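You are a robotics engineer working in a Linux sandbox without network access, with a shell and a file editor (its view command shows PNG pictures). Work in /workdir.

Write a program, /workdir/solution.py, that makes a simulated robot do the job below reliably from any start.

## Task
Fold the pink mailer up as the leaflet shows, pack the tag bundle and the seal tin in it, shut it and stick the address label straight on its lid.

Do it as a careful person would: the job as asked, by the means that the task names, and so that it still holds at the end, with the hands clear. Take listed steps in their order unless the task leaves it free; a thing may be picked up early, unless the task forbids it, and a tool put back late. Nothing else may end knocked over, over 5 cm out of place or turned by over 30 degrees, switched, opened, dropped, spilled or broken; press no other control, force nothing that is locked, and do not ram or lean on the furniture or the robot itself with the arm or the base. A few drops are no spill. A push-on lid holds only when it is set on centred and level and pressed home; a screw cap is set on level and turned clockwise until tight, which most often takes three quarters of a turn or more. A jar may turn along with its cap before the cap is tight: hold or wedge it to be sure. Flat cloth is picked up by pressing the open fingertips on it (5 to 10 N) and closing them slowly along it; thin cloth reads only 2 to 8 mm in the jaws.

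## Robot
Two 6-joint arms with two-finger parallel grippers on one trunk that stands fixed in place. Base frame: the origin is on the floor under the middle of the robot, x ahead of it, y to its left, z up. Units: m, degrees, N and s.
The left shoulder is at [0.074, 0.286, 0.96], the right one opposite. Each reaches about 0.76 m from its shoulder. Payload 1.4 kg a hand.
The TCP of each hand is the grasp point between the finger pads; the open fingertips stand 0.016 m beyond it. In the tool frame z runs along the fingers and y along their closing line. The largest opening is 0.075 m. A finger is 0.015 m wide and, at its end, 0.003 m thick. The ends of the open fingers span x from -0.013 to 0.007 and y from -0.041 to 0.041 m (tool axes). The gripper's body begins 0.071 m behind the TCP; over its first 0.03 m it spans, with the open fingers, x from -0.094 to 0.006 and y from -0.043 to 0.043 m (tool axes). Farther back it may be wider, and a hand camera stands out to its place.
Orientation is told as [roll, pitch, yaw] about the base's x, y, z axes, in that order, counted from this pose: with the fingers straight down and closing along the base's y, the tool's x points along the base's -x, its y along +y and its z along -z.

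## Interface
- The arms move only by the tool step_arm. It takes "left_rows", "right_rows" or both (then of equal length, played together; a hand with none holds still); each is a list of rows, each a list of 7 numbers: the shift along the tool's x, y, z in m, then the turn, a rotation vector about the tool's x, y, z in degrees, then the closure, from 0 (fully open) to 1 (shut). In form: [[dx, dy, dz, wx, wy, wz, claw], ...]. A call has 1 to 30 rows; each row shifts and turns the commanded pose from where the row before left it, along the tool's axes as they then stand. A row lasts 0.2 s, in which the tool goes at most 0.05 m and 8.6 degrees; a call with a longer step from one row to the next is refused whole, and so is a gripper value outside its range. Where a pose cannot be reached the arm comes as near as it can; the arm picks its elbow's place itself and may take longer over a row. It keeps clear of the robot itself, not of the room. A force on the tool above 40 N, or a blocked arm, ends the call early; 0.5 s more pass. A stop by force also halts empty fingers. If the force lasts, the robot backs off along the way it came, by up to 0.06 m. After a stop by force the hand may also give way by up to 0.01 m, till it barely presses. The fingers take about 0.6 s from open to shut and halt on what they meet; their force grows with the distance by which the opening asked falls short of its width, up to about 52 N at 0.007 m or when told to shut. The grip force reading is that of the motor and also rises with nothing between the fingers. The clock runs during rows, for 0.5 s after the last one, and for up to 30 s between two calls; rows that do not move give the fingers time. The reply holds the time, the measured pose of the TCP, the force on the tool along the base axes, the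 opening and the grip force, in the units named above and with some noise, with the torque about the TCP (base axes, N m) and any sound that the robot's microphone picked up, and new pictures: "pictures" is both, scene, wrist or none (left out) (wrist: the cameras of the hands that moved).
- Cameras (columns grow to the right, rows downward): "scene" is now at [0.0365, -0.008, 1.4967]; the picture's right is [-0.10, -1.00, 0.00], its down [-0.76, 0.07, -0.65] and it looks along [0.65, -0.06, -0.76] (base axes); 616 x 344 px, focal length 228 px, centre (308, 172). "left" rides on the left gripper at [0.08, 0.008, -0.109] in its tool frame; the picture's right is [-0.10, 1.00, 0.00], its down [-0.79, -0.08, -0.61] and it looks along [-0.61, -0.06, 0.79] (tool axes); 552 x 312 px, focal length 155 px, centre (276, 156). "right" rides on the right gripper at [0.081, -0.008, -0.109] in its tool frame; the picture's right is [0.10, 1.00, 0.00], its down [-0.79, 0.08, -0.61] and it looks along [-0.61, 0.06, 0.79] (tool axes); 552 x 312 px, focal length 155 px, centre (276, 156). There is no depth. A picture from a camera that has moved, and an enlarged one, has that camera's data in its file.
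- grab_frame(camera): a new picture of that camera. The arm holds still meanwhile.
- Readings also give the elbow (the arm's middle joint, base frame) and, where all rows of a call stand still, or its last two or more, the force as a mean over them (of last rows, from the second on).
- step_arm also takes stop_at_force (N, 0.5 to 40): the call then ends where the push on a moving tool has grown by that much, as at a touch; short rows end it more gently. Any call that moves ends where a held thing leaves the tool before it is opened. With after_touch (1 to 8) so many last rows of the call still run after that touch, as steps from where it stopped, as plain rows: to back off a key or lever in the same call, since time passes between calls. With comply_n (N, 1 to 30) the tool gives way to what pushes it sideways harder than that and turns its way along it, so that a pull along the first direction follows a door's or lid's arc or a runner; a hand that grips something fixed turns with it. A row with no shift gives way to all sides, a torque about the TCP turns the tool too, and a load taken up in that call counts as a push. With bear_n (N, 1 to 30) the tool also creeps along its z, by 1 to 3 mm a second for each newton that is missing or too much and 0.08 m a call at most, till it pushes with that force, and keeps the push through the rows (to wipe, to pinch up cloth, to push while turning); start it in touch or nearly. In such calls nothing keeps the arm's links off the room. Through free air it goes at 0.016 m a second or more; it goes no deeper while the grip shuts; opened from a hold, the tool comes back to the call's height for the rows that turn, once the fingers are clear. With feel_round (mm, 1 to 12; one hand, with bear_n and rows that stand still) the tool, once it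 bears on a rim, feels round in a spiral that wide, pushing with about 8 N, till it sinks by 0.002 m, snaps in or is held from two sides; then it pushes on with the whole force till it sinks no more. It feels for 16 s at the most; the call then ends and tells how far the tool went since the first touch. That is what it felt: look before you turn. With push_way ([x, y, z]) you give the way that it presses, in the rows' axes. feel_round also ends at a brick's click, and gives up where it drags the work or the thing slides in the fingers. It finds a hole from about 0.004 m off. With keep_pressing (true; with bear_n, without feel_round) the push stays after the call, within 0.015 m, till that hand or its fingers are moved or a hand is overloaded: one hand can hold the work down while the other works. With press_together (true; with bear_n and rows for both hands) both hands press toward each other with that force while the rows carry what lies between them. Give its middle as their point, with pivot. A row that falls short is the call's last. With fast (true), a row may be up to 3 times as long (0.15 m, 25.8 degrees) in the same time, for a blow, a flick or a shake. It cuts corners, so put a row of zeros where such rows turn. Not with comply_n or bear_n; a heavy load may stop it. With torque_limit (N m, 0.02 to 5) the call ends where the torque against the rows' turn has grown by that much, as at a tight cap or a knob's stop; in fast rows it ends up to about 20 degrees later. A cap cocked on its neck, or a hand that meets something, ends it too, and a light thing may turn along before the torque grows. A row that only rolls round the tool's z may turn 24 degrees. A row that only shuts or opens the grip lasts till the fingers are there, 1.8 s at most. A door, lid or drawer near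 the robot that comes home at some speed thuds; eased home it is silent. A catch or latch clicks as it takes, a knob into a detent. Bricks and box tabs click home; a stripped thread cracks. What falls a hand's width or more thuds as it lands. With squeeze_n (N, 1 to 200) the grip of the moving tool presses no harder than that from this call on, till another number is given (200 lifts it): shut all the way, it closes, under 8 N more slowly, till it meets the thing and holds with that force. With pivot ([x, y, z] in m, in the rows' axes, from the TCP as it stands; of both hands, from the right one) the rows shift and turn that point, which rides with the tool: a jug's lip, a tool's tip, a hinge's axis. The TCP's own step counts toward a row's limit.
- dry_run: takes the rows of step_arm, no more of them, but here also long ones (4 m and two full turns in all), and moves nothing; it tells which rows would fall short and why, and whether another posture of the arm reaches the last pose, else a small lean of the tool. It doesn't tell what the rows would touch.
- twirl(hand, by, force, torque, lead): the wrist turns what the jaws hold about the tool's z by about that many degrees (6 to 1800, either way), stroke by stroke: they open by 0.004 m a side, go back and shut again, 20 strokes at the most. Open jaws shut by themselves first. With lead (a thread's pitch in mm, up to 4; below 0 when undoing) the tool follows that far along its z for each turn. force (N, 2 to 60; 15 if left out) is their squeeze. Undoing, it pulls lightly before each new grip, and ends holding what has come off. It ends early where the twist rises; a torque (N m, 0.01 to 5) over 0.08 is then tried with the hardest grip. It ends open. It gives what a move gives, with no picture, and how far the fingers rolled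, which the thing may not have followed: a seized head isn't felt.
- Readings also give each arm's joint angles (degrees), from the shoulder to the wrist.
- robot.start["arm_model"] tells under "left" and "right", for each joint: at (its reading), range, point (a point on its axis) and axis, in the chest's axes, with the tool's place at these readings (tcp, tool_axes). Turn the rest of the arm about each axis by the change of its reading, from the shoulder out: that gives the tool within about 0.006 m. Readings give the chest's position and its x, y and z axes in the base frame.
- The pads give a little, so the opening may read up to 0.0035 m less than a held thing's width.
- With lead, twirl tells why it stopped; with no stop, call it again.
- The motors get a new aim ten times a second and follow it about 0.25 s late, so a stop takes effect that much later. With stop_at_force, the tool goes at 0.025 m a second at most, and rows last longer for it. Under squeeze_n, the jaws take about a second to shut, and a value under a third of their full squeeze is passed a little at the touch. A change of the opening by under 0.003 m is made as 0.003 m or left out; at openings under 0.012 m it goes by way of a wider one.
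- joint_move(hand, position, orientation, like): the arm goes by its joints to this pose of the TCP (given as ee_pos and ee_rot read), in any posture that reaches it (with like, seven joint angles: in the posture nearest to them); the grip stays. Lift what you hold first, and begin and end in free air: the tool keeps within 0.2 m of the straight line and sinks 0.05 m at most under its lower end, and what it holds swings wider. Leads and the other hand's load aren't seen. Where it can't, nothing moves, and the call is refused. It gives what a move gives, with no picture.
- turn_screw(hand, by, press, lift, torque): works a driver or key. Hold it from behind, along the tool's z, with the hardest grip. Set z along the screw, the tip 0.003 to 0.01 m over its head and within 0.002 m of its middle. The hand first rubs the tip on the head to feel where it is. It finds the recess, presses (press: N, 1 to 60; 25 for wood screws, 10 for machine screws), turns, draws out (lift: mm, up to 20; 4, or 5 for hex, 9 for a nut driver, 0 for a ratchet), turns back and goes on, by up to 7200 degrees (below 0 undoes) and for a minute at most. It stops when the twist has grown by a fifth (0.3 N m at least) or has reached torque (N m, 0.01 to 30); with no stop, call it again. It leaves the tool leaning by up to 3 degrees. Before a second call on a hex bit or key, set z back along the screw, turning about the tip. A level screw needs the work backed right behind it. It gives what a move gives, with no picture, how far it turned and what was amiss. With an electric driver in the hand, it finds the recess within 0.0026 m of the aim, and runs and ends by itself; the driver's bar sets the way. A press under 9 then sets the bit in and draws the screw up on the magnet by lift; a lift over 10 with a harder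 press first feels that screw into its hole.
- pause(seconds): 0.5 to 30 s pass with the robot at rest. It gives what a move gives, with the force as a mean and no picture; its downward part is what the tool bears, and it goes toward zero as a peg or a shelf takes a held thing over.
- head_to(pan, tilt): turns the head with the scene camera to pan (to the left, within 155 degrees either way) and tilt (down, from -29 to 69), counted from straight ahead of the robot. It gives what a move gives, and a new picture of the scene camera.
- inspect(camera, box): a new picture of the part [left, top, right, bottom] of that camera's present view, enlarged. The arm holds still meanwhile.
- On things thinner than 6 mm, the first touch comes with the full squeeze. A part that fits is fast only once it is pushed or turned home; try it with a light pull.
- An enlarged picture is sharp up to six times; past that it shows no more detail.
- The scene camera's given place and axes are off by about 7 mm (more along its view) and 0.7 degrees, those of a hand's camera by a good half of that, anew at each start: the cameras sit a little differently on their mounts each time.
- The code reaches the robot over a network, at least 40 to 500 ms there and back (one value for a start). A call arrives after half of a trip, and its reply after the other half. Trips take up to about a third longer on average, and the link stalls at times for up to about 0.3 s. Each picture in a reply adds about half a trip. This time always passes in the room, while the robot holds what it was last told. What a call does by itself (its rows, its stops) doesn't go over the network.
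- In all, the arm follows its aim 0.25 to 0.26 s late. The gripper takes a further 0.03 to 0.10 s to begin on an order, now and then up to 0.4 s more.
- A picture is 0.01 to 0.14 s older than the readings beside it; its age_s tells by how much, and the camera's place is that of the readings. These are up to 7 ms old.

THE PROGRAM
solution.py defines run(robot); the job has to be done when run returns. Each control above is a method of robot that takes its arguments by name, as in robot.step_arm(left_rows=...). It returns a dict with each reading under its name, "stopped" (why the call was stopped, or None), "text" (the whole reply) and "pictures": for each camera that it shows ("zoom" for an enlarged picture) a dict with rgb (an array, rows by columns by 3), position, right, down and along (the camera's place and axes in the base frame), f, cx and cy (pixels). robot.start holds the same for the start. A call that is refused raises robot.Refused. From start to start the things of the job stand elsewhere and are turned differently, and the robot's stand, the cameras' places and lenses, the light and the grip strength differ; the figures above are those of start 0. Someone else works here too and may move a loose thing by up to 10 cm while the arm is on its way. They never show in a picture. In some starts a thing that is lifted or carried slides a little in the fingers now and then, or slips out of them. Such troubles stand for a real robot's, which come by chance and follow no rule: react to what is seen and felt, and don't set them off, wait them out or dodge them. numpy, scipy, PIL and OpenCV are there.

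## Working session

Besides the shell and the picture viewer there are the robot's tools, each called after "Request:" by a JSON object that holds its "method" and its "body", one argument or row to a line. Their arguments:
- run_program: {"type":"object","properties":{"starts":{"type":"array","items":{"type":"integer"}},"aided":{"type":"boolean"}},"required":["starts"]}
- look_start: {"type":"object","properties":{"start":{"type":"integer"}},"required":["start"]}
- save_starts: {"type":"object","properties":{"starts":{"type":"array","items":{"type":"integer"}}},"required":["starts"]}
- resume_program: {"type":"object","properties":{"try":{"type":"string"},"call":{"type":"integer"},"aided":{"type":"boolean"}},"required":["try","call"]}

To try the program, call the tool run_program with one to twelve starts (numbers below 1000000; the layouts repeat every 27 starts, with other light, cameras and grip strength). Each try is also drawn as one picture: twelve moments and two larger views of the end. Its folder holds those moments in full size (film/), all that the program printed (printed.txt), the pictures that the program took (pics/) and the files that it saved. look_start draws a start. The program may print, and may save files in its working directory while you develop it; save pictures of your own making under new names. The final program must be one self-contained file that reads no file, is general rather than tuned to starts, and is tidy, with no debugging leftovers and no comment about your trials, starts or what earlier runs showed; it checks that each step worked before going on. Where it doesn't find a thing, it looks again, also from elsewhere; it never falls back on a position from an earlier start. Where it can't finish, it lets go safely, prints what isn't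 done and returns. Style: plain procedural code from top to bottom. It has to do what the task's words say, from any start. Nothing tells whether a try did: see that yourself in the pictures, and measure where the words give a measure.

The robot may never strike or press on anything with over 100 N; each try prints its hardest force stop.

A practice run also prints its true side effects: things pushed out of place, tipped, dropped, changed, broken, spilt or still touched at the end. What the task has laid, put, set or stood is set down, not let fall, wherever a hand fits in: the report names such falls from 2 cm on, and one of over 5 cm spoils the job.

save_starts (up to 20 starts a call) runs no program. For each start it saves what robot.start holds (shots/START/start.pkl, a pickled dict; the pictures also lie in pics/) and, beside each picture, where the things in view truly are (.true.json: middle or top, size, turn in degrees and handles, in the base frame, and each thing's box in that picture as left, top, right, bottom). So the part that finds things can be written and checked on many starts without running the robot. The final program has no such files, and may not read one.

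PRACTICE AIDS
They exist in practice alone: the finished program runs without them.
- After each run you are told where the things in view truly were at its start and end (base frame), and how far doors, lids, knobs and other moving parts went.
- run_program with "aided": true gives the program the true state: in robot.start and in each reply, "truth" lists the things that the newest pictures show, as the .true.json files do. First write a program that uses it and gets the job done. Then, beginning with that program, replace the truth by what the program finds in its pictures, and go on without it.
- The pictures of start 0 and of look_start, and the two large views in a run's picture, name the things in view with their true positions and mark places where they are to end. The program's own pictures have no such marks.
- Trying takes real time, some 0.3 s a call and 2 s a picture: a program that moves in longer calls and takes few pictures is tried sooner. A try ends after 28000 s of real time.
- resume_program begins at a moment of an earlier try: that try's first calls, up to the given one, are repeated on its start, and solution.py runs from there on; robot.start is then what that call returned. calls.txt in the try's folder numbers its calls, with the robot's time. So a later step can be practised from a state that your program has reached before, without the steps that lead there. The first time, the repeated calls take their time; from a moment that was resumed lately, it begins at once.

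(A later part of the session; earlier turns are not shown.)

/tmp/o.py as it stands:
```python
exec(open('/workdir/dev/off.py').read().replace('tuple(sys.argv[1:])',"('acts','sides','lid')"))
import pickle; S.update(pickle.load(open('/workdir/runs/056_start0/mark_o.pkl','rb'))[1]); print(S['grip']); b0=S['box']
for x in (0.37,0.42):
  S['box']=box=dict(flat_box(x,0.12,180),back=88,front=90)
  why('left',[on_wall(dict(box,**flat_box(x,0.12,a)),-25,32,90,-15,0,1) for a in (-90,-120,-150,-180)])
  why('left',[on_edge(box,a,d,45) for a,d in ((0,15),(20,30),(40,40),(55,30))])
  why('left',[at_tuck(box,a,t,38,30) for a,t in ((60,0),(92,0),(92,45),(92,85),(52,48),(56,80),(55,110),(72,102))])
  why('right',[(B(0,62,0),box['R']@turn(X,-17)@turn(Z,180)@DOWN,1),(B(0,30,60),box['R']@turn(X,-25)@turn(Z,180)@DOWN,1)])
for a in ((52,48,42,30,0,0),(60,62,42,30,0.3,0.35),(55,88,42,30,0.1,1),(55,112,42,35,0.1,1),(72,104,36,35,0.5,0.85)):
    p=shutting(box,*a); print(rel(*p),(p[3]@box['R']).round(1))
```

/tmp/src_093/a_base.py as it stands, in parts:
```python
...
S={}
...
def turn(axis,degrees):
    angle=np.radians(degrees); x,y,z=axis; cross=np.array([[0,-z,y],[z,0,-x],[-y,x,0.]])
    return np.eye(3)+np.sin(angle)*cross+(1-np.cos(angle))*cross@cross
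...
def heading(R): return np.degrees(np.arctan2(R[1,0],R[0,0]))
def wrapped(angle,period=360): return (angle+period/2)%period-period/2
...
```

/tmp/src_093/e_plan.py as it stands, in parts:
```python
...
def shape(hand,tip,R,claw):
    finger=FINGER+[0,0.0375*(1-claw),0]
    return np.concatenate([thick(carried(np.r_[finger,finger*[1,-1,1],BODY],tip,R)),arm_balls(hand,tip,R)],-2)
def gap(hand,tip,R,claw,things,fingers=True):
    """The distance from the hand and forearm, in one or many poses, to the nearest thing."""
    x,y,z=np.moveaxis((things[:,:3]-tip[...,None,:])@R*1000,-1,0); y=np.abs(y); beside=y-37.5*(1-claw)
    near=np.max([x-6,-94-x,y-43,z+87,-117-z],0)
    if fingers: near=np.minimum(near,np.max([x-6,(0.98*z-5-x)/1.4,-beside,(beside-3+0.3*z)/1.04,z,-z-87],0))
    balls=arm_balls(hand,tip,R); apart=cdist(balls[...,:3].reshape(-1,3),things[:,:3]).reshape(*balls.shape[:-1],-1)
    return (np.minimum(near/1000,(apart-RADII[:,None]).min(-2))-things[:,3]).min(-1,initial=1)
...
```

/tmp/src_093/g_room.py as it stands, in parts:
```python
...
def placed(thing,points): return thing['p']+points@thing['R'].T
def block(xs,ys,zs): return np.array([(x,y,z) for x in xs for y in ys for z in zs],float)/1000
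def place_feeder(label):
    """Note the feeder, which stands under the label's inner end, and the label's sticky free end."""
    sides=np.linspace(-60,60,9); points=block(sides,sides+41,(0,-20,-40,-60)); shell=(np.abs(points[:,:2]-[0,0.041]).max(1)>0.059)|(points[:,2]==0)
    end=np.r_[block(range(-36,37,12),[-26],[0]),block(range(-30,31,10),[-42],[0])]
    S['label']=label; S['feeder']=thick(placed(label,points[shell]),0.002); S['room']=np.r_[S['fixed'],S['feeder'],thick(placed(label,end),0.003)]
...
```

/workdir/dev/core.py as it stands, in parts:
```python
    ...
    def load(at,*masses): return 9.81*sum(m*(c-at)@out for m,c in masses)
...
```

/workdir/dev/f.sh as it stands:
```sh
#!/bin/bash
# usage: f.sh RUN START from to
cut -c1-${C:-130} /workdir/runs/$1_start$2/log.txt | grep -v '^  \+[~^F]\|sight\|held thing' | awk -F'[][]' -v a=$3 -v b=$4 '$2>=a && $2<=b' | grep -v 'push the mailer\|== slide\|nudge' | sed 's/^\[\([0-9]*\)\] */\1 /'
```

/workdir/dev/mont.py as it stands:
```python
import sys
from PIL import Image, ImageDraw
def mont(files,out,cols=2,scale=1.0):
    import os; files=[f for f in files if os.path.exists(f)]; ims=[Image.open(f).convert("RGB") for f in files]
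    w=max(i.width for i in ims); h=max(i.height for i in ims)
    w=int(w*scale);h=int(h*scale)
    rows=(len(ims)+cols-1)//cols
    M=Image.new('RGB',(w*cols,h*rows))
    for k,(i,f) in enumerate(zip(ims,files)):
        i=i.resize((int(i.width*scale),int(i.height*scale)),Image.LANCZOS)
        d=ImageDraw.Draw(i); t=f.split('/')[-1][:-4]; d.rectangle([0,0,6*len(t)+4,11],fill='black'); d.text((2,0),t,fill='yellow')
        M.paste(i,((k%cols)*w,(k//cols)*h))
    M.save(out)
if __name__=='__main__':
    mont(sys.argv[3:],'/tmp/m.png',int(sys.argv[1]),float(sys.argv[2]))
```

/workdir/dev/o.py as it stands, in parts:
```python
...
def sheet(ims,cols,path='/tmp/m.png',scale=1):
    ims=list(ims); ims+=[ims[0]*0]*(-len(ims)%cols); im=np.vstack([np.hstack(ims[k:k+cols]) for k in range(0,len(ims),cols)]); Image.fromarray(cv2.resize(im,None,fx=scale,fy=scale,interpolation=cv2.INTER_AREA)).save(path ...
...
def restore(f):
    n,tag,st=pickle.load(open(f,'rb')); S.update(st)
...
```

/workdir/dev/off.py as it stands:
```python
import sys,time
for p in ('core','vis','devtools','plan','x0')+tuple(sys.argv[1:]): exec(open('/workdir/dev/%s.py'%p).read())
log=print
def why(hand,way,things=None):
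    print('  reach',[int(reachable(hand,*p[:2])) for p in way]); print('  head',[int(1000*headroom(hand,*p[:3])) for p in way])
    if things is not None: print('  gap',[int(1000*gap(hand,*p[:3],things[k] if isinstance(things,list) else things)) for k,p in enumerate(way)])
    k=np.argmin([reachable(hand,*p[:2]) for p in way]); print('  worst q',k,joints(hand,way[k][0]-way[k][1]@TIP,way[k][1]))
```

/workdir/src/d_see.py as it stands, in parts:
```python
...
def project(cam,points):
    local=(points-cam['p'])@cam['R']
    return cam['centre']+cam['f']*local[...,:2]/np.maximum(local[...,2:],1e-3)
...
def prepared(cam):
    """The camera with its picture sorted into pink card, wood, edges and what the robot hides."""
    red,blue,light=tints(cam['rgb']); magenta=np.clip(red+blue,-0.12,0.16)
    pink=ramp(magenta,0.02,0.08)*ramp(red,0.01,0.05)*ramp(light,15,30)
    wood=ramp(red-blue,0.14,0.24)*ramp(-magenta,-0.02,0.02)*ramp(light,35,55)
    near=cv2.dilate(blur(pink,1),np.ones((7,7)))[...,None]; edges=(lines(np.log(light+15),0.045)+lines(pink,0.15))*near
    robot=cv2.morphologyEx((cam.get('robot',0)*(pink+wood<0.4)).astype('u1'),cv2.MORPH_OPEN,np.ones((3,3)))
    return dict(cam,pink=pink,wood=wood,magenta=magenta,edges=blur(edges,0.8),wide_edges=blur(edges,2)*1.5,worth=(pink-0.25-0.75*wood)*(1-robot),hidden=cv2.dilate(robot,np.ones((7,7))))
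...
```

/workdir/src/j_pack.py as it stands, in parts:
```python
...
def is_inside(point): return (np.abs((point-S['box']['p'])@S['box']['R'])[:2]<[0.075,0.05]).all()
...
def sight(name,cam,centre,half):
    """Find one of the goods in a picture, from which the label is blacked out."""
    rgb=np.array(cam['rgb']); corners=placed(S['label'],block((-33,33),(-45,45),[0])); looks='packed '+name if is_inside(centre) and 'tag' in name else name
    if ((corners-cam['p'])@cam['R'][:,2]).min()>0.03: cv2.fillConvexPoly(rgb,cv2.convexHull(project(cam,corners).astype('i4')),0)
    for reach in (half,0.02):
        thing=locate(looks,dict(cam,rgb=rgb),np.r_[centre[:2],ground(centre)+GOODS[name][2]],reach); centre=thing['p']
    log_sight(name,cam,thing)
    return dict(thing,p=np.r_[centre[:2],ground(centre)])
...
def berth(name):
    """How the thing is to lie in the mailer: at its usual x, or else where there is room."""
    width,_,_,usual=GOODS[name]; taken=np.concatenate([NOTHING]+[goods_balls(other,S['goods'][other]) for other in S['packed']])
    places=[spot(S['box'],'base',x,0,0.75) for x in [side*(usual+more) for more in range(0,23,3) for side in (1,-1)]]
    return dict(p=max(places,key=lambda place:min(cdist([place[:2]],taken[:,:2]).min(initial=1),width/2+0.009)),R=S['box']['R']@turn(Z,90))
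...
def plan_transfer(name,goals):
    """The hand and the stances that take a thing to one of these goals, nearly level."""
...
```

View /tmp/m.png

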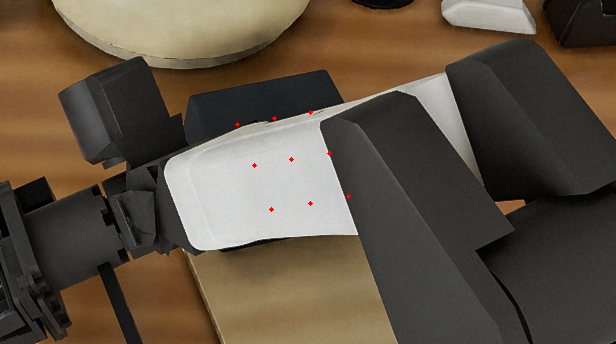

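```bash
cd /workdir; f(){ awk -F'[][]' -v a=$2 -v b=$3 '$2>=a && $2<=b' runs/096_start$1/log.txt | grep -v 'held thing\|address\|look\|peek\|==' | sed 's/array//; s/  */ /g; s/\.\([] ,]\)/\1/g' | cut -c1-120| sed 's/^\[\([0-9]*\)\] */\1 /'; }; f 30 404 445; echo; f 32 482 515; echo; f 35 400 465; echo; f 36 491 526
```

```text
404 sight tag bundle [339 84 760] 98 0.07 (([ 405, -216, 768]), -165.0, 0)
408 sight tag bundle [ 411 -225 768] 15 0.98 (([ 405, -216, 768]), -165.0, 0)
408 sight seal tin [ 390 -153 776] 0 1.62 (([ 384, -142, 767]), -165.0, 0)
408 direct 20.3
408 pack the tag bundle cost 20.3
413 sight tag bundle [ 416 -223 768] 13 0.88 (([ 405, -216, 768]), -165.0, 0)
416 pick right lag [1 0 1] push 0.0
417 load tag bundle 0.0434
419 load tag bundle 0.0434
421 SOUND heard: thud
425 load tag bundle 0.0
425 SNAG pack the tag bundle : the tag bundle is not in the jaws
430 sight tag bundle [339 86 759] 97 0.07 (([ 427, -189, 768]), -177.0, 0)
434 sight tag bundle [ 433 -199 768] 4 0.94 (([ 427, -189, 768]), -177.0, 0)
434 sight seal tin [ 389 -153 776] 0 1.63 (([ 384, -142, 767]), -165.0, 0)
434 direct 5.7
434 pack the tag bundle cost 5.7
439 sight tag bundle [ 438 -197 768] 4 0.84 (([ 427, -189, 768]), -177.0, 0)
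442 pick right lag [0 1 0] push 0.0
443 load tag bundle 0.0426
445 load tag bundle 0.0426

482 sight tag bundle [379 152 760] 92 0.06 (([ 563, -299, 768]), 19.0, 0)
486 sight tag bundle [ 550 -316 768] 20 0.99 (([ 563, -299, 768]), 19.0, 0)
486 sight seal tin [ 573 -385 776] 0 1.93 (([ 589, -372, 767]), 19.0, 0)
486 direct 17.4
486 pack the tag bundle cost 17.4
491 sight tag bundle [ 549 -316 768] 18 0.60 (([ 563, -299, 768]), 19.0, 0)
494 pick right lag [0 1 0] push 0.0
495 load tag bundle 0.0009
495 SNAG pack the tag bundle : the tag bundle is not in the jaws
500 sight tag bundle [379 152 760] 92 0.06 (([ 559, -284, 768]), 24.0, 0)
504 sight tag bundle [ 546 -301 768] 23 0.99 (([ 559, -284, 768]), 24.0, 0)
504 sight seal tin [ 573 -385 776] 0 1.92 (([ 589, -372, 767]), 19.0, 0)
504 direct 53.5
504 relay 46.8
504 shove 14.8 now 42.7
509 sight tag bundle [ 543 -301 768] 24 0.89 (([ 559, -284, 768]), 24.0, 0)
513 shove right lag [-3 1 0] push 0.0

400 sight tag bundle [325 158 759] 90 0.10 (([ 485, -161, 768]), -178.0, 0)
404 sight tag bundle [ 495 -154 768] 3 0.93 (([ 485, -161, 768]), -178.0, 0)
404 sight seal tin [490 -81 776] 0 1.23 (([483, -84, 767]), -178.0, 0)
404 direct 18.4
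404 pack the tag bundle cost 18.4
409 sight tag bundle [ 497 -154 768] 3 0.87 (([ 485, -161, 768]), -178.0, 0)
412 pick right lag [ 1 0 -3] push 0.0
413 load tag bundle 0.0
413 SNAG pack the tag bundle : the tag bundle is not in the jaws
418 sight tag bundle [325 157 759] 90 0.11 (([ 485, -173, 768]), 172.0, 0)
422 sight tag bundle [ 493 -166 768] 173 0.89 (([ 485, -173, 768]), 172.0, 0)
422 sight seal tin [487 -80 776] 0 1.69 (([483, -84, 767]), -178.0, 0)
422 direct 33.7
422 relay 26.3
422 shove 11.1 now 22.1
426 sight tag bundle [ 499 -161 768] 173 0.89 (([ 485, -173, 768]), 172.0, 0)
430 shove right lag [4 1 1] push 0.0
436 sight tag bundle [ 618 -192 759] 158 0.95 (([ 611, -202, 759]), 156.0, 0)
436 sight seal tin [488 -81 776] 0 1.52 (([483, -84, 767]), -178.0, 0)
436 direct 8.8
436 pack the tag bundle cost 8.8
441 sight tag bundle [ 620 -194 759] 158 0.94 (([ 611, -202, 759]), 156.0, 0)
444 pick right lag [ 1 -8 -12] push 0.0
445 load tag bundle 0.0
445 SNAG pack the tag bundle : the tag bundle is not in the jaws
450 sight tag bundle [325 157 759] 90 0.10 (([ 614, -196, 759]), 163.0, 0)
454 sight tag bundle [ 622 -187 759] 164 0.97 (([ 614, -196, 759]), 163.0, 0)
454 sight seal tin [491 -82 776] 0 1.10 (([483, -84, 767]), -178.0, 0)
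454 direct 6.6
454 pack the tag bundle cost 6.6
459 sight tag bundle [ 622 -187 759] 164 0.94 (([ 614, -196, 759]), 163.0, 0)
462 pick right lag [ 4 -9 -15] push 0.0
463 load tag bundle 0.0
463 SNAG pack the tag bundle : the tag bundle is not in the jaws

491 sight tag bundle [335 213 760] 89 0.15 (([ 529, -296, 768]), 29.0, 0)
495 sight tag bundle [ 520 -303 768] 28 0.86 (([ 529, -296, 768]), 29.0, 0)
495 sight seal tin [ 552 -368 776] 0 0.84 (([ 567, -363, 767]), 29.0, 0)
499 sight tag bundle [ 524 -304 768] 24 0.79 (([ 529, -296, 768]), 29.0, 0)
499 sight seal tin [ 557 -365 776] 0 1.60 (([ 567, -363, 767]), 29.0, 0)
499 direct 12.6
499 pack the tag bundle cost 12.6
505 sight tag bundle [ 505 -257 768] 27 0.25 (([ 511, -251, 768]), 31.0, 0)
505 SNAG pack the tag bundle : lost sight of the tag bundle
511 sight tag bundle [336 217 760] 88 0.15 (([ 511, -251, 768]), 31.0, 0)
515 sight tag bundle [ 504 -264 768] 21 0.40 (([ 511, -251, 768]), 31.0, 0)
515 sight tag bundle [ 504 -264 768] 21 0.40 (([ 511, -251, 768]), 31.0, 0)
515 sight tag bundle [ 504 -264 768] 21 0.40 (([ 511, -251, 768]), 31.0, 0)
515 sight tag bundle [ 504 -264 768] 21 0.40 (([ 511, -251, 768]), 31.0, 0)
515 sight seal tin [ 553 -369 776] 0 0.87 (([ 567, -363, 767]), 29.0, 0)
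519 sight tag bundle [ 475 -262 768] 136 0.18 (([ 511, -251, 768]), 31.0, 0)
519 sight tag bundle [ 476 -263 768] 136 0.18 (([ 511, -251, 768]), 31.0, 0)
519 sight tag bundle [ 525 -402 768] 44 0.35 (([ 511, -251, 768]), 31.0, 0)
519 sight tag bundle [ 525 -402 768] 44 0.35 (([ 511, -251, 768]), 31.0, 0)
519 sight seal tin [ 557 -365 776] 0 1.60 (([ 567, -363, 767]), 29.0, 0)
523 sight tag bundle [ 502 -260 768] 38 0.22 (([ 511, -251, 768]), 31.0, 0)
523 sight tag bundle [ 502 -260 768] 38 0.22 (([ 511, -251, 768]), 31.0, 0)
523 sight tag bundle [ 500 -262 768] 38 0.22 (([ 511, -251, 768]), 31.0, 0)
523 sight tag bundle [ 502 -260 768] 38 0.22 (([ 511, -251, 768]), 31.0, 0)
523 sight seal tin [ 552 -369 776] 0 1.36 (([ 567, -363, 767]), 29.0, 0)
525 sight tag bundle [ 797 -385 759] 77 0.81 (([ 511, -251, 768]), 31.0, 0)
525 direct inf
525 relay inf
525 shove inf now 198.0
525 pack the tag bundle cost inf
525 SNAG pack the tag bundle : found no room to pack the tag bundle
```

```bash
cd /workdir; python3 dev/mont.py 3 0.75 runs/096_start32/v491*.jpg runs/096_start35/v409*.jpg runs/096_start35/v441*.jpg runs/096_start35/v459*.jpg runs/096_start36/v505*.jpg $(ls runs/096_start36/v515*.jpg | sed -n 2p) ; grep -h "peek T" -B0 runs/096_start3[0]/log.txt | head -0; ls runs/096_start30/v41*
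```

```text
runs/096_start30/v413_049_sight.jpg
runs/096_start30/v418_050_peek.jpg
```

View /tmp/m.png

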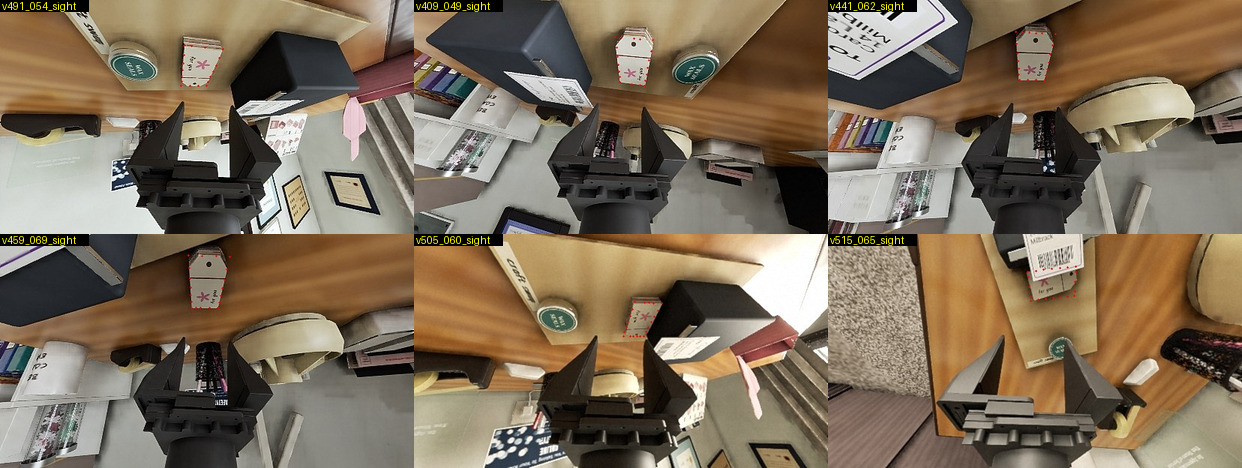

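```bash
cd /workdir; cat > /tmp/t.py <<'EOF'
exec(open('/workdir/dev/o.py').read())
ims=[]
for f in ('096_start35/sight441','096_start35/sight409','096_start30/sight413','096_start32/sight491'):
    d=pickle.load(open('/workdir/runs/%s.pkl'%f,'rb')); cam=d['cam']; u=project(cam,d['thing']['p']).astype(int)
    im=np.pad(cam['rgb'],((60,60),(60,60),(0,0)))[u[1]:u[1]+120,u[0]:u[0]+120]; ims.append(cv2.resize(im,None,fx=2.6,fy=2.6,interpolation=cv2.INTER_CUBIC))
    print([ (t['name'],t.get('size'),t.get('foot_top_z')) for t in d['truth'] if t['name'] in('tag bundle','seal tin')], cam['p'])
sheet(ims,4)
for st,n in ((35,409),(35,441),(35,459),(32,491),(30,413)):
    restore('/workdir/runs/096_start%d/mark_tag.pkl'%st); d=pickle.load(open('/workdir/runs/096_start%d/sight%d.pkl'%(st,n),'rb'))
    place_feeder(d['label']); S['goods']={'tag bundle':d['thing']}; S['box']=d['box']
    tin=[t for t in d['truth'] if t['name']=='seal tin']
    if tin: S['goods']['seal tin']=dict(p=np.array(tin[0]['centre'])-0.008*Z+(d['thing']['p']-[t for t in d['truth'] if t['name']=='tag bundle'][0]['centre'])*[1,1,0],R=np.eye(3))
    c,(act,hand,pk,pl,goal)=plan_transfer('tag bundle',[berth('tag bundle')]); R=d['thing']['R'].T@pk[1]
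    print(st,n,'%.1f'%c,hand,'z',R[:,2],'y',R[:,1],'tip',(pk[0]-d['thing']['p'])@d['thing']['R']*1000,'gap feeder %.0f'%(1000*gap(hand,*pk,S['feeder'])),'room %.0f'%(1000*gap(hand,*pk,S['room'])))
EOF
python3 /tmp/t.py; grep -h "pick .* lag\|load" runs/096_start{28,37,41,45,46,47,50}/log.txt | awk '/pick/{printf "\n%s ",$0} /load/{printf "%s ",$NF}' | cut -c1-100
```

```text
[('tag bundle', [0.076, 0.042, 0.017], [0.75, 0.767]), ('seal tin', [0.05, 0.05, 0.017], [0.759, 0.776])] [ 0.504 -0.162  0.885]
[('tag bundle', [0.076, 0.042, 0.017], [0.759, 0.776]), ('seal tin', [0.05, 0.05, 0.017], [0.759, 0.776])] [ 0.374 -0.14   0.897]
[('tag bundle', [0.076, 0.042, 0.017], [0.759, 0.776]), ('seal tin', [0.05, 0.05, 0.017], [0.759, 0.776])] [ 0.282 -0.237  0.892]
[('tag bundle', [0.076, 0.042, 0.017], [0.759, 0.776]), ('seal tin', [0.05, 0.05, 0.017], [0.759, 0.776])] [ 0.436 -0.391  0.869]
35 409 17.6 right z [ 0.474 -0.219 -0.853] y [ 0.137  0.975 -0.174] tip [17.423 -0.656 10.011] gap feeder 32 room 8
35 441 9.3 right z [-0.5   -0.075 -0.863] y [-0.    -0.996  0.087] tip [-17.5    -0.226   7.278] gap feeder 8 room 8
35 459 7.3 right z [-0.5   -0.075 -0.863] y [-0.    -0.996  0.087] tip [-17.5    -0.226   7.278] gap feeder 11 room 11
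32 491 18.3 right z [ 0.474  0.219 -0.853] y [-0.137  0.975  0.174] tip [ 1.423  0.656 10.011] gap feeder 29 room 5
30 413 17.6 right z [ 0.584 -0.221 -0.781] y [ 0.137  0.975 -0.174] tip [ 1.751 -0.663 10.654] gap feeder 32 room 8

[517]     pick right lag [3 2 1] push 0.0 0.0419 0.0419 0.0419 
[552]     pick right lag [-1  0  1] push 0.0 0.0484 0.0484 0.0484 
[408]     pick left lag [ 1  1 -3] push 0.0 0.044 0.044 0.044 
[440]     pick right lag [-1  0  0] push 0.0 0.0486 0.0486 0.0486 
[451]     pick right lag [0 1 1] push 0.0 0.0432 0.0432 0.0432 
[484]     pick right lag [-1  0 -1] push 0.0 0.0486 0.0483 0.0479 
[404]     pick right lag [0 1 0] push 0.0 0.0429 0.0426 0.0426 
[435]     pick right lag [-1  1  0] push 0.0 0.0492 0.0492 0.0492 
[482]     pick right lag [-2  0  3] push 0.0 0.0427 0.0427 0.0426 
[518]     pick right lag [ 1  1 -1] push 0.0 0.0484 0.0484 0.0484 
[501]     pick right lag [-2  2  1] push 0.0 0.0439 0.0439 0.0437 
[521]     pick right lag [-1  2  1] push 0.0 0.0426 0.0426 0.0426 
[555]     pick right lag [0 2 0] push 0.0 0.0483 0.0483 0.0483 
[409]     pick right lag [-2  3  2] push 0.0 0.0438 0.0438 0.0438 
[430]     pick left lag [-3 -1 -3] push 0.0 0.0415 0.0415 0.0415 
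[458]     pick right lag [ 2  2 -2] push 0.0 0.049 0.049 0.049 
```

View /tmp/m.png

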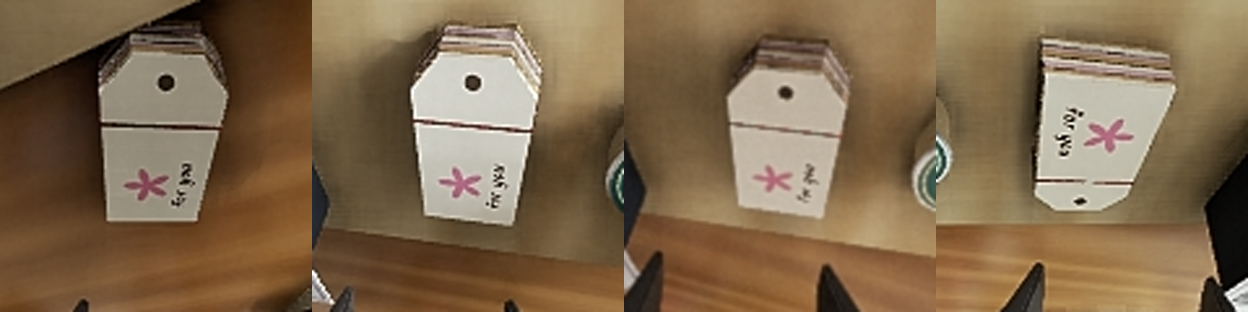

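```bash
cd /workdir; C=150 dev/f.sh 096 33 275 402 | grep -v "^[0-9]* ==\|poor"; echo; C=170 dev/f.sh 096 46 545 562; tail -32 runs/096_start46/log.txt | grep "File\|Error" | cut -c1-90
```

```text
275 look (439 224 -78 t0) 0.73 T(419 240 751 -76 t0)  front 46 back 88 lid 10 LG 17
275 #### bright  t=535 real=935
275 prop the back wall cost 5.8
275 fold the right back ear cost 4.7
281 hold left lag [4 2 1] push 14.0
284 !! reach right [0.569 0.128 0.758] -3.936687638808767 0.05197626813313361
287 bend right lag [ 0 -4 -6] push 1.5
288 peek T(419 240 751 -77 t0)  back 66 lid 8 RBE 145 LG 17
295 look (439 223 -79 t0) 0.71 T(420 239 751 -77 t0)  front 46 back 67 lid 8 RBE ?/88 LG 17/26
295 #### bleft  t=594 real=1045
295 prop the back wall cost 26.6
295 fold the left back ear cost 0.7
300 hold right lag [0 1 3] push 14.0
306 bend left lag [-3 -3 -2] push 1.5
307 peek T(423 239 751 -75 t0)  front 46 back 71 lid 8 RBE 62 LBE 158 LG 17
314 look (442 223 -76 t0) 0.70 T(423 239 751 -75 t0)  front 46 back 71 lid 8 RBE ?/68 LBE 93 LG 17/27
314 #### lean  t=648 real=1150
314 lean the lid back cost 18.2
318 grip right right back ear [0.112 0.084 0.   ] opening 0.001
325 bend left lag [2 9 9] push 1.8
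326 peek T(446 245 751 -88 t0)  back 79 lid -12 RBE 77 LBE 92 LG 12
334 look (463 230 -89 t0) 0.79 T(444 247 751 -88 t0)  front 46 back 79 lid -2 RBE ?/82 LBE 92 LG 12
334 move the mailer cost 0.0
338 grip left front [-0.025 -0.088  0.   ] opening 0.0015
344 look (438 221 -86 t0) 0.79 T(419 238 751 -84 t0)  front 46 back 77 lid -0 RBE ?/83 LBE 92 LG 12
344 lean the lid back cost 3.3
349 grip right right back ear [ 0.112  0.084 -0.   ] opening 0.001
356 bend left lag [ 2  5 12] push 1.8
357 peek T(449 250 751 -103 t0)  back 84 lid -14 RBE 71 LBE 92 LG 12
367 look (448 237 -104 t0) 0.41 T(449 250 751 -103 t0)  front 46 back 83/61 lid -2/15 RFE 1/18 RBE ?/60 LBE 92/99 LG 12/0
367 move the mailer cost 0.0
371 grip left front [-0.025 -0.088  0.   ] opening 0.0015
379 look (440 224 -85 t0) 0.58 T(427 241 751 -84 t0)  front 46/58 back 78/67 lid -1/7 RBE ?/71 RW ?/7 LFE -0/12 LBE 92 LW 0/21 LR -0/-13 LL -0/-19
379 lean the lid back cost 13.3
384 grip right right back ear [0.112 0.084 0.   ] opening 0.001
390 bend left lag [6 2 8] push 1.8
391 peek T(462 249 752 -105 t1)  back 86 RBE 68 LBE 92 LG 12
401 look (479 231 -107 t0) 0.70 T(462 249 751 -106 t0)  front 46/50 back 86 lid -2 RBE ?/71 LBE 92 LW -0/21 LR 0/-17 LL 0/-17 LG 12
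401 FAILED           ^^^^^^^^^^^^^^^^^^^^^^^^^^^^^^^^^^^^^

545 peek T(415 130 751 -88 t0)  front 90 back 89 lid -19 RFE 90 RBE 90 RW 90 RR 89 RL 91 LBE 90 LR 92 LG 166
552 poor look 0.61 T(416 129 751 -88 t0)  lid -12/-9 RG ?/-26 LG 97
553 look (413 143 -86 t0) 0.60 T(416 129 751 -88 t0)  lid -12/-8 RG ?/-26 LG 97
553 #### wright  t=1168 real=2233
553 == fold the right wing
553 hold the mailer cost 0.4
553 fold the right wing cost 0.9
557 grip left front [-0.02  -0.088  0.   ] opening 0.0013
562 FAILED grees=True)
  File "scipy/spatial/transform/_rotation.pyx", line 1159, in scipy.spatial.transform._rot
    raise LinAlgError("SVD did not converge")
numpy.linalg.LinAlgError: SVD did not converge
```

```bash
cd /workdir; ls runs/096_start33/v3*.jpg | tr '\n' ' '; python3 dev/mont.py 3 0.7 $(ls runs/096_start33/v31[34]*look.jpg | head -1) $(ls runs/096_start33/v3*peek.jpg | tail -3) $(ls runs/096_start46/v5[45]*.jpg | tail -2)
```

```text
runs/096_start33/v307_026_peek.jpg runs/096_start33/v314_027_look.jpg runs/096_start33/v326_028_peek.jpg runs/096_start33/v334_029_look.jpg runs/096_start33/v344_030_look.jpg runs/096_start33/v357_031_peek.jpg runs/096_start33/v367_032_look.jpg runs/096_start33/v379_033_look.jpg runs/096_start33/v391_034_peek.jpg 
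```

View /tmp/m.png

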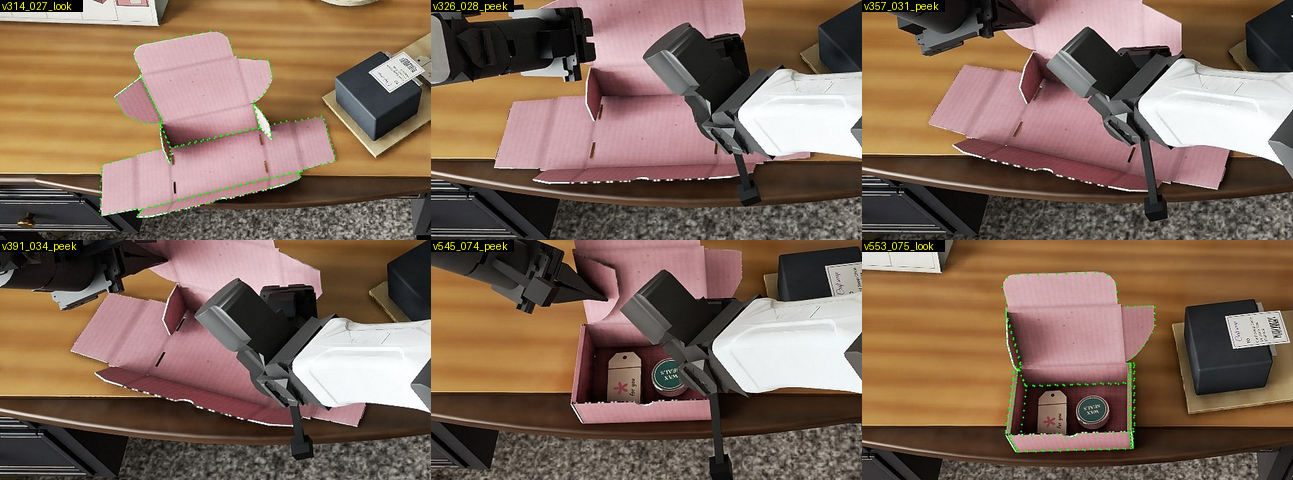

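```bash
cd /workdir; C=150 dev/f.sh 096 32 355 385 | grep -v "^[0-9]* ==\|poor"; awk -F'[][]' '$2>=364 && $2<=374' runs/096_start32/raw.txt | cut -c1-30 | tr '\n' ' '; echo;  C=150 dev/f.sh 096 47 415 445 | grep -v "^[0-9]* ==\|poor"; awk -F'[][]' '$2>=420 && $2<=433' runs/096_start47/raw.txt | cut -c1-30 | tr '\n' ' ';  python3 dev/mont.py 3 0.7 $(ls runs/096_start32/v3[5678]*.jpg | tail -4|head -3) $(ls runs/096_start47/v4[123]*.jpg | tail -3)
```

```text
355 peek T(436 155 751 -85 t1)  front 81 back 75 RFE 85 RBE 85 LFE 155 LBE 94
363 look (448 148 -86 t0) 0.82 T(448 157 751 -85 t0)  front 46 back 75 lid ?/-18 RFE ?/87 RBE ?/88 LFE 91 LBE 94 LG 12/20
363 #### sleft  t=822 real=1484
363 close the left side cost 0.7
363 hold the mailer cost 18.6
368 grip right front [ 0.03  -0.088  0.   ] opening 0.0015
370 peek T(417 161 774 -88 t24)  front 65 back 75 lid -17 RFE 85 RBE 85 LFE 91 LBE 93
373 stopped: stopped in row 5 (right hand): the force on the tool passed its limit at 40 N (the reading
373 STOP []
373 SNAG close the left side : the arms were stopped: stopped in row 5 (right hand): the force on the tool passed its limit at 40 N (the readings ar
384 look (425 141 -88 t0) 0.76 T(425 151 751 -88 t0)  front 46 back 74 lid ?/-16 RFE ?/90 RBE ?/90 LFE 91/87 LBE 93 LW 0/9 LR 0/-11 LG 12/0
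384 close the left side cost 0.7
384 hold the mailer cost 18.6
[364] F [1, 2] step_arm [] [365] F [1, 2] step_arm [] [366] F [1, 5] step_arm [] [367] F [1, 1] step_arm [] [368] F [2, 2] step_arm [] [369] F [0, 4] step_arm [] [370] F [] inspect ['3.42 time [371] F [3, 5] step_arm [] [372] F [5, 5] step_arm [] [373] F [1, 0] step_arm ['stop [374] F [3, 1] step_arm ['stop 
416 grip left base [-0.083  0.     0.032] opening 0.0057
418 peek T(387 248 868 -91 t1)  front 89 back 87 lid -14 RFE 80 RBE 87 LFE 90 LBE 90 LW 90 LR 91 LL 90 LG 16
429 look (383 178 -89 t0) 0.80 T(387 171 751 -90 t0)  lid -14 RFE 84 RBE 88/92 RW ?/43 LG 16/29
432 stopped: stopped in row 2 (right hand): the force on the tool passed its limit at 49 N (the reading
432 STOP []
432 SNAG close the right side : the arms were stopped: stopped in row 2 (right hand): the force on the tool passed its limit at 49 N (the readings a
440 look (385 176 -89 t0) 0.73 T(389 169 751 -90 t0)  lid -15 RFE ?/88 RBE ?/92 RW ?/43 LG 16
440 close the right side cost 2.0
440 hold the mailer cost 11.0
444 grip left base [-0.083  0.     0.032] opening 0.0057
[420] F [2, 3] step_arm [] [421] F [1, 3] step_arm [] [422] F [13, 2] step_arm [] [423] F [11, 3] step_arm [] [424] F [11, 4] step_arm [] [425] F [11, 3] step_arm [] [426] F [12, 6] step_arm [] [427] F [12, 2] step_arm [] [428] F [11, 4] step_arm [] [429] F [] inspect ['2.64 time [430] F [12, 3] step_arm [] [431] F [11, 4] step_arm [] [432] F [0, 0] step_arm ['stop [433] F [1, 3] step_arm ['stop 
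```

View /tmp/m.png

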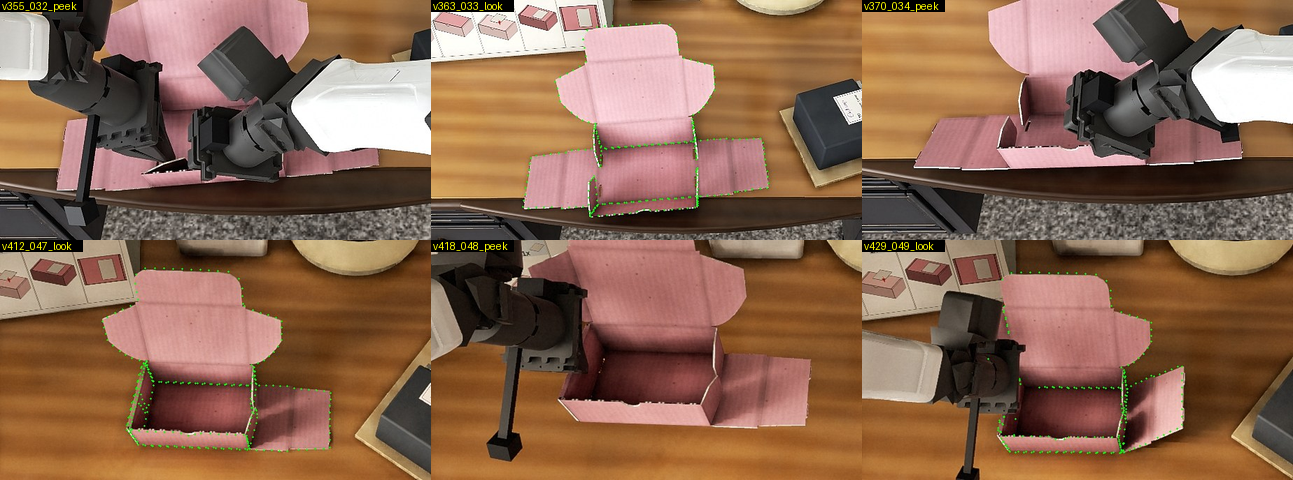

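```bash
cd /workdir; for s in 28 30 32 37 41 45 47 50; do echo -n "$s: "; awk '/#### wleft/{on=1} /#### lid/{on=0} on&&/look \(|peek/' runs/096_start$s/log.txt | grep -o "peek\|) 0\.[0-9]* \|lid [^ ]*\|RG [^ ]*\|LG [^ ]*" | tr '\n' ' ' | sed 's/peek/|/g; s/) //g; s/  / /g'; echo; done; C=130 dev/f.sh 096 36 231 335 | grep "look\|peek\|lag" | cut -c1-125; C=130 dev/f.sh 096 41 190 262 | grep "look\|peek\|lag"| cut -c1-125
```

```text
28: | lid -13 LG 168 0.71 lid -6 LG 99 | lid -15 RG 166 0.74 lid -6 RG ?/101 LG 99 
30: | lid -25 LG 157 0.72 lid -18 LG 92 | lid -24 RG 170 0.74 lid -11 RG ?/103 LG 92 
32: | lid -24 LG 161 0.72 lid -18 LG 95 | lid -23 RG 166 0.70 lid -10 RG ?/100 LG 95 
37: | lid -28 LG 159 0.77 lid -19 LG 93 | lid -13 RG 68 0.73 lid -7/-2 RG ?/40 LG 93 | lid -20 RG 152 0.75 lid -11 RG ?/92 LG 93 
41: | lid -26 LG 160 0.77 lid -18 LG 94 | lid -28 RG 162 0.76 lid -18 RG ?/99 LG 94 
45: | lid -6 LG 163 0.76 LG 96 | lid -6 RG 165 0.75 RG ?/100 LG 96 
47: | lid -25 LG 157 0.67 lid -18 LG 92 | lid -3 RG 27 0.64 lid -4/1 RG ?/28 LG 92 | lid -17 RG 151 0.65 lid -9 RG ?/92 LG 92 
50: | lid -42 LG 118 0.61 lid -22/-18 LG 68 | lid -32 LG 158 0.62 lid -23/-19 LG 93 | lid -4 RG 20 0.57 lid -5/1 RG ?/22 LG 93 | lid -20 RG 155 0.48 lid -8/-18 RG ?/93 LG 93 | lid -22 RG 172 0.62 lid -9 RG ?/105 LG 93 
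231 look (410 144 -79 t0) 0.83 T(412 147 751 -78 t0)  front 46 back 50 LG 12/25
237 hold right lag [-2  4  2] push 20.0
244 bend left lag [ 1 -3 -4] push 5.6
245 peek T(398 145 751 -73 t0)  back 132 lid -34 RBE -12 LG 12
251 look (395 142 -73 t0) 0.72 T(398 145 751 -72 t0)  front ?/44 back 70 lid -14 LG 12/7
261 look (415 143 -85 t0) 0.89 T(417 146 751 -85 t0)  front 47 back 67 lid -15 LG 12/27
266 hold right lag [-1  2  1] push 20.0
273 bend left lag [ 1 -6  2] push 4.6
274 peek T(417 146 751 -85 t0)  back 148 lid -10 RBE -15 LBE -15 LG 12
280 look (411 143 -84 t0) 0.89 T(414 147 751 -84 t0)  front 46 back 84 lid -13 LG 12
285 hold left lag [-1  4  2] push 14.0
291 bend right lag [  6 -15  -9] push 1.5
292 peek T(409 190 751 -72 t0)  front 46 back 72 lid -13 RBE 75 RG 10
299 look (407 187 -73 t0) 0.74 T(409 190 751 -72 t0)  front 46 back 78 lid -14 RBE ?/39 RG ?/7 LG 12
309 look (405 140 -86 t0) 0.88 T(408 143 751 -86 t0)  front 47 back 79 lid -14 RBE ?/43 RG ?/13 LG 12
314 hold left lag [0 2 2] push 14.0
321 bend right lag [  5 -10  -7] push 1.5
322 peek T(408 143 751 -86 t0)  front 47 back 64 lid -14 RBE 157 RG 10
329 look (406 140 -86 t0) 0.90 T(408 143 751 -86 t0)  front 46 back 65 lid -14 RBE ?/94 RG ?/12 LG 12/26
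335 hold right lag [-2 -1  0] push 14.0
190 look (365 132 -80 t0) 0.78 T(365 128 751 -79 t0)  front 48 back 50/53 LG 16/25
200 look (360 177 -88 t0) 0.74 T(360 174 751 -87 t0)  front 48 back 49/53 LG 16/32
205 hold right lag [-1  2  1] push 20.0
212 bend left lag [-1  4 -3] push 3.8
213 peek T(360 174 751 -87 t0)  back 147 lid 4 RBE -14 LBE -14 LG 16
218 look (359 178 -87 t0) 0.79 T(360 174 751 -87 t0)  front 48 back 86 LG 16
228 look (405 142 -86 t0) 0.80 T(406 138 751 -86 t0)  front 48 back 81 LG 16/19
233 hold left lag [0 0 1] push 14.0
239 bend right lag [ 3 -8 -5] push 1.5
240 peek T(406 138 751 -86 t0)  front 48 back 63 RBE 153
246 look (405 142 -86 t0) 0.77 T(406 138 751 -86 t0)  front 48 back 63 RBE ?/95 LG 16/21
252 hold right lag [-1  1  1] push 14.0
258 bend left lag [-2 -3  0] push 1.5
259 peek T(406 138 751 -86 t0)  front 48 back 69 RBE 90 LBE 157 LG 16
```

```bash
cd /workdir; python3 dev/mont.py 3 0.7 runs/096_start36/v292*.jpg runs/096_start36/v322*.jpg runs/093_start17/v259*.jpg runs/093_start15/v205*.jpg runs/093_start15/v224*.jpg runs/093_start4/v238*.jpg; awk -F'[][]' '$2>=281 && $2<=292' runs/096_start36/raw.txt | cut -c1-20 | tr '\n' ' '
```

```text
[281] F [4, 0] step_ [282] F [5, 1] step_ [283] F [2, 2] step_ [284] F [6, 2] step_ [285] F [10, 1] step [286] F [3, 1] step_ [287] F [4, 14] step [288] F [3, 12] step [289] F [3, 16] step [290] F [4, 6] step_ [291] F [3, 6] pause [292] F [] inspect [ 
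```

View /tmp/m.png

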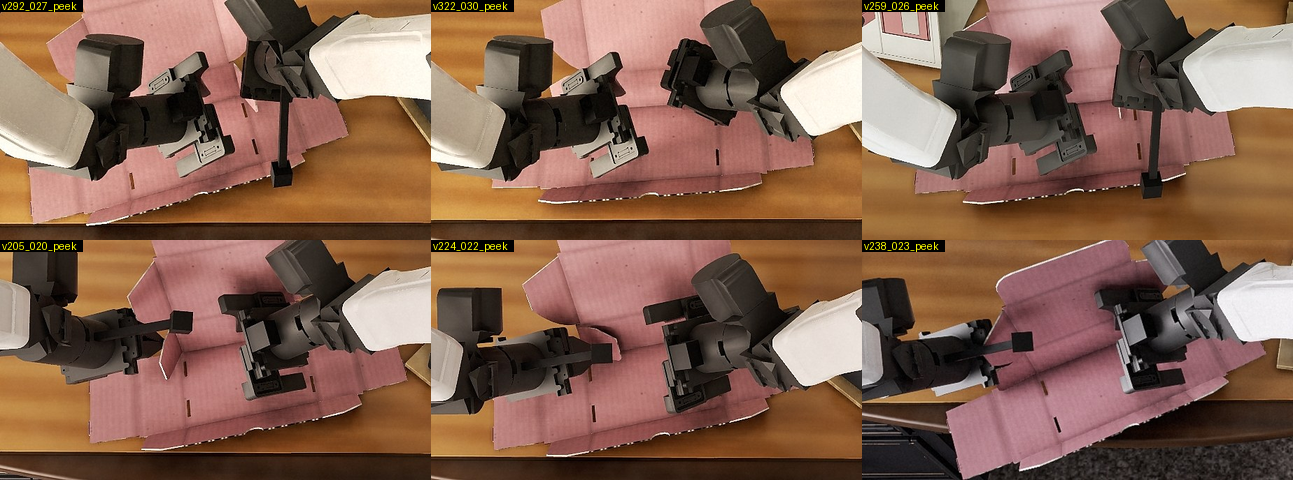

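```bash
cd /workdir; grep "^\[9[4-9]\]" runs/096_start35/log.txt | cut -c1-250 | grep -v look; cat > dev/tags.py <<'EOF'
exec(open('/workdir/dev/o.py').read())
def log_sight(*a): pass
import sys
if len(sys.argv)>1: exec(open(sys.argv[1]).read())
rows=[]
for f in sorted(glob.glob('/workdir/runs/09[36]*/sight*.pkl')):
    d=pickle.load(open(f,'rb')); T={t['name']:t for t in d['truth']}
    if d['name']!='tag bundle' or 'tag bundle' not in T or d['cam']['f']>300: continue
    t=np.array(T['tag bundle']['centre']); cam=prepared(d['cam']); S.update(label=d['label'],box=d['box'])
    if is_inside(t) or not (0<project(cam,t)[0]<cam['rgb'].shape[1] and 0<project(cam,t)[1]<cam['rgb'].shape[0]): continue
    a=sight('tag bundle',cam,t,0.13); err=np.linalg.norm((a['p']-t)[:2])
    # best rival, with the bundle painted out
    rgb=np.array(cam['rgb']); cv2.fillConvexPoly(rgb,cv2.convexHull(project(cam,placed(dict(p=a['p'] if err<0.03 else t,R=turn(Z,T['tag bundle']['yaw'])),block((-48,48),(-30,30),(0,17)))).astype('i4')),0)
    b=sight('tag bundle',dict(cam,rgb=rgb),t,0.13)
    rows.append((f.split('/')[-2][2:]+'/'+f[-7:-4],a['score'],err*1000,wrapped(heading(a['R'])-T['tag bundle']['yaw'],180),b['score']))
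R=np.array([r[1:] for r in rows]); print(len(R),'score',np.percentile(R[:,0],[0,5,25,50]).round(2),'yaw err',np.percentile(abs(R[:,2]),[50,90,100]).round(1),'rival',np.percentile(R[:,3],[50,90,100]).round(2))
for r in rows:
    if r[1]<0.7 or r[2]>25 or r[4]>0.5: print('%s %.2f err %.0f yaw %.0f rival %.2f'%r)
EOF
time python3 dev/tags.py
```

```text
[96] STOP ["left hand out of reach, approached as far as the arm can: row 1 (row 1: the arm would meet the robot's body; short by 0.013 m and 3.0 degrees)"]
[96] SNAG slide the blank to the desk's edge : the arms were stopped: out of reach
[97] SHORT row 1: the arm would meet the robot's body; short by 0.009 m and 1.0 deg
[99] STOP ['left hand out of reach, approached as far as the arm can: row 25 (row 25: joint 4 at its end (1 is at the shoulder); short by 0.021 m and 6.0 degrees)']
[99] SNAG draw back : the arms were stopped: out of reach
30 score [0.27 0.42 0.65 0.76] yaw err [ 2.   3.5 72. ] rival [0.35 0.48 0.69]
3_start15/415 0.63 err 10 yaw 2 rival 0.20
3_start4/490 0.76 err 8 yaw -2 rival 0.54
6_start28/515 0.55 err 9 yaw 0 rival 0.18
6_start32/491 0.60 err 23 yaw -0 rival 0.17
6_start35/441 0.94 err 12 yaw 2 rival 0.69
6_start36/505 0.31 err 97 yaw -52 rival 0.31
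6_start36/525 0.27 err 50 yaw -72 rival 0.25
6_start37/400 0.67 err 12 yaw 3 rival 0.35
6_start37/405 0.63 err 2 yaw 3 rival 0.41
6_start45/401 0.65 err 17 yaw -3 rival 0.22
6_start46/479 0.57 err 16 yaw 4 rival 0.22
6_start47/493 0.68 err 15 yaw -2 rival 0.30
6_start47/498 0.75 err 8 yaw 4 rival 0.59
6_start50/428 0.83 err 30 yaw -3 rival 0.37
real	0m6.234s
user	0m5.702s
sys	0m0.168s
```

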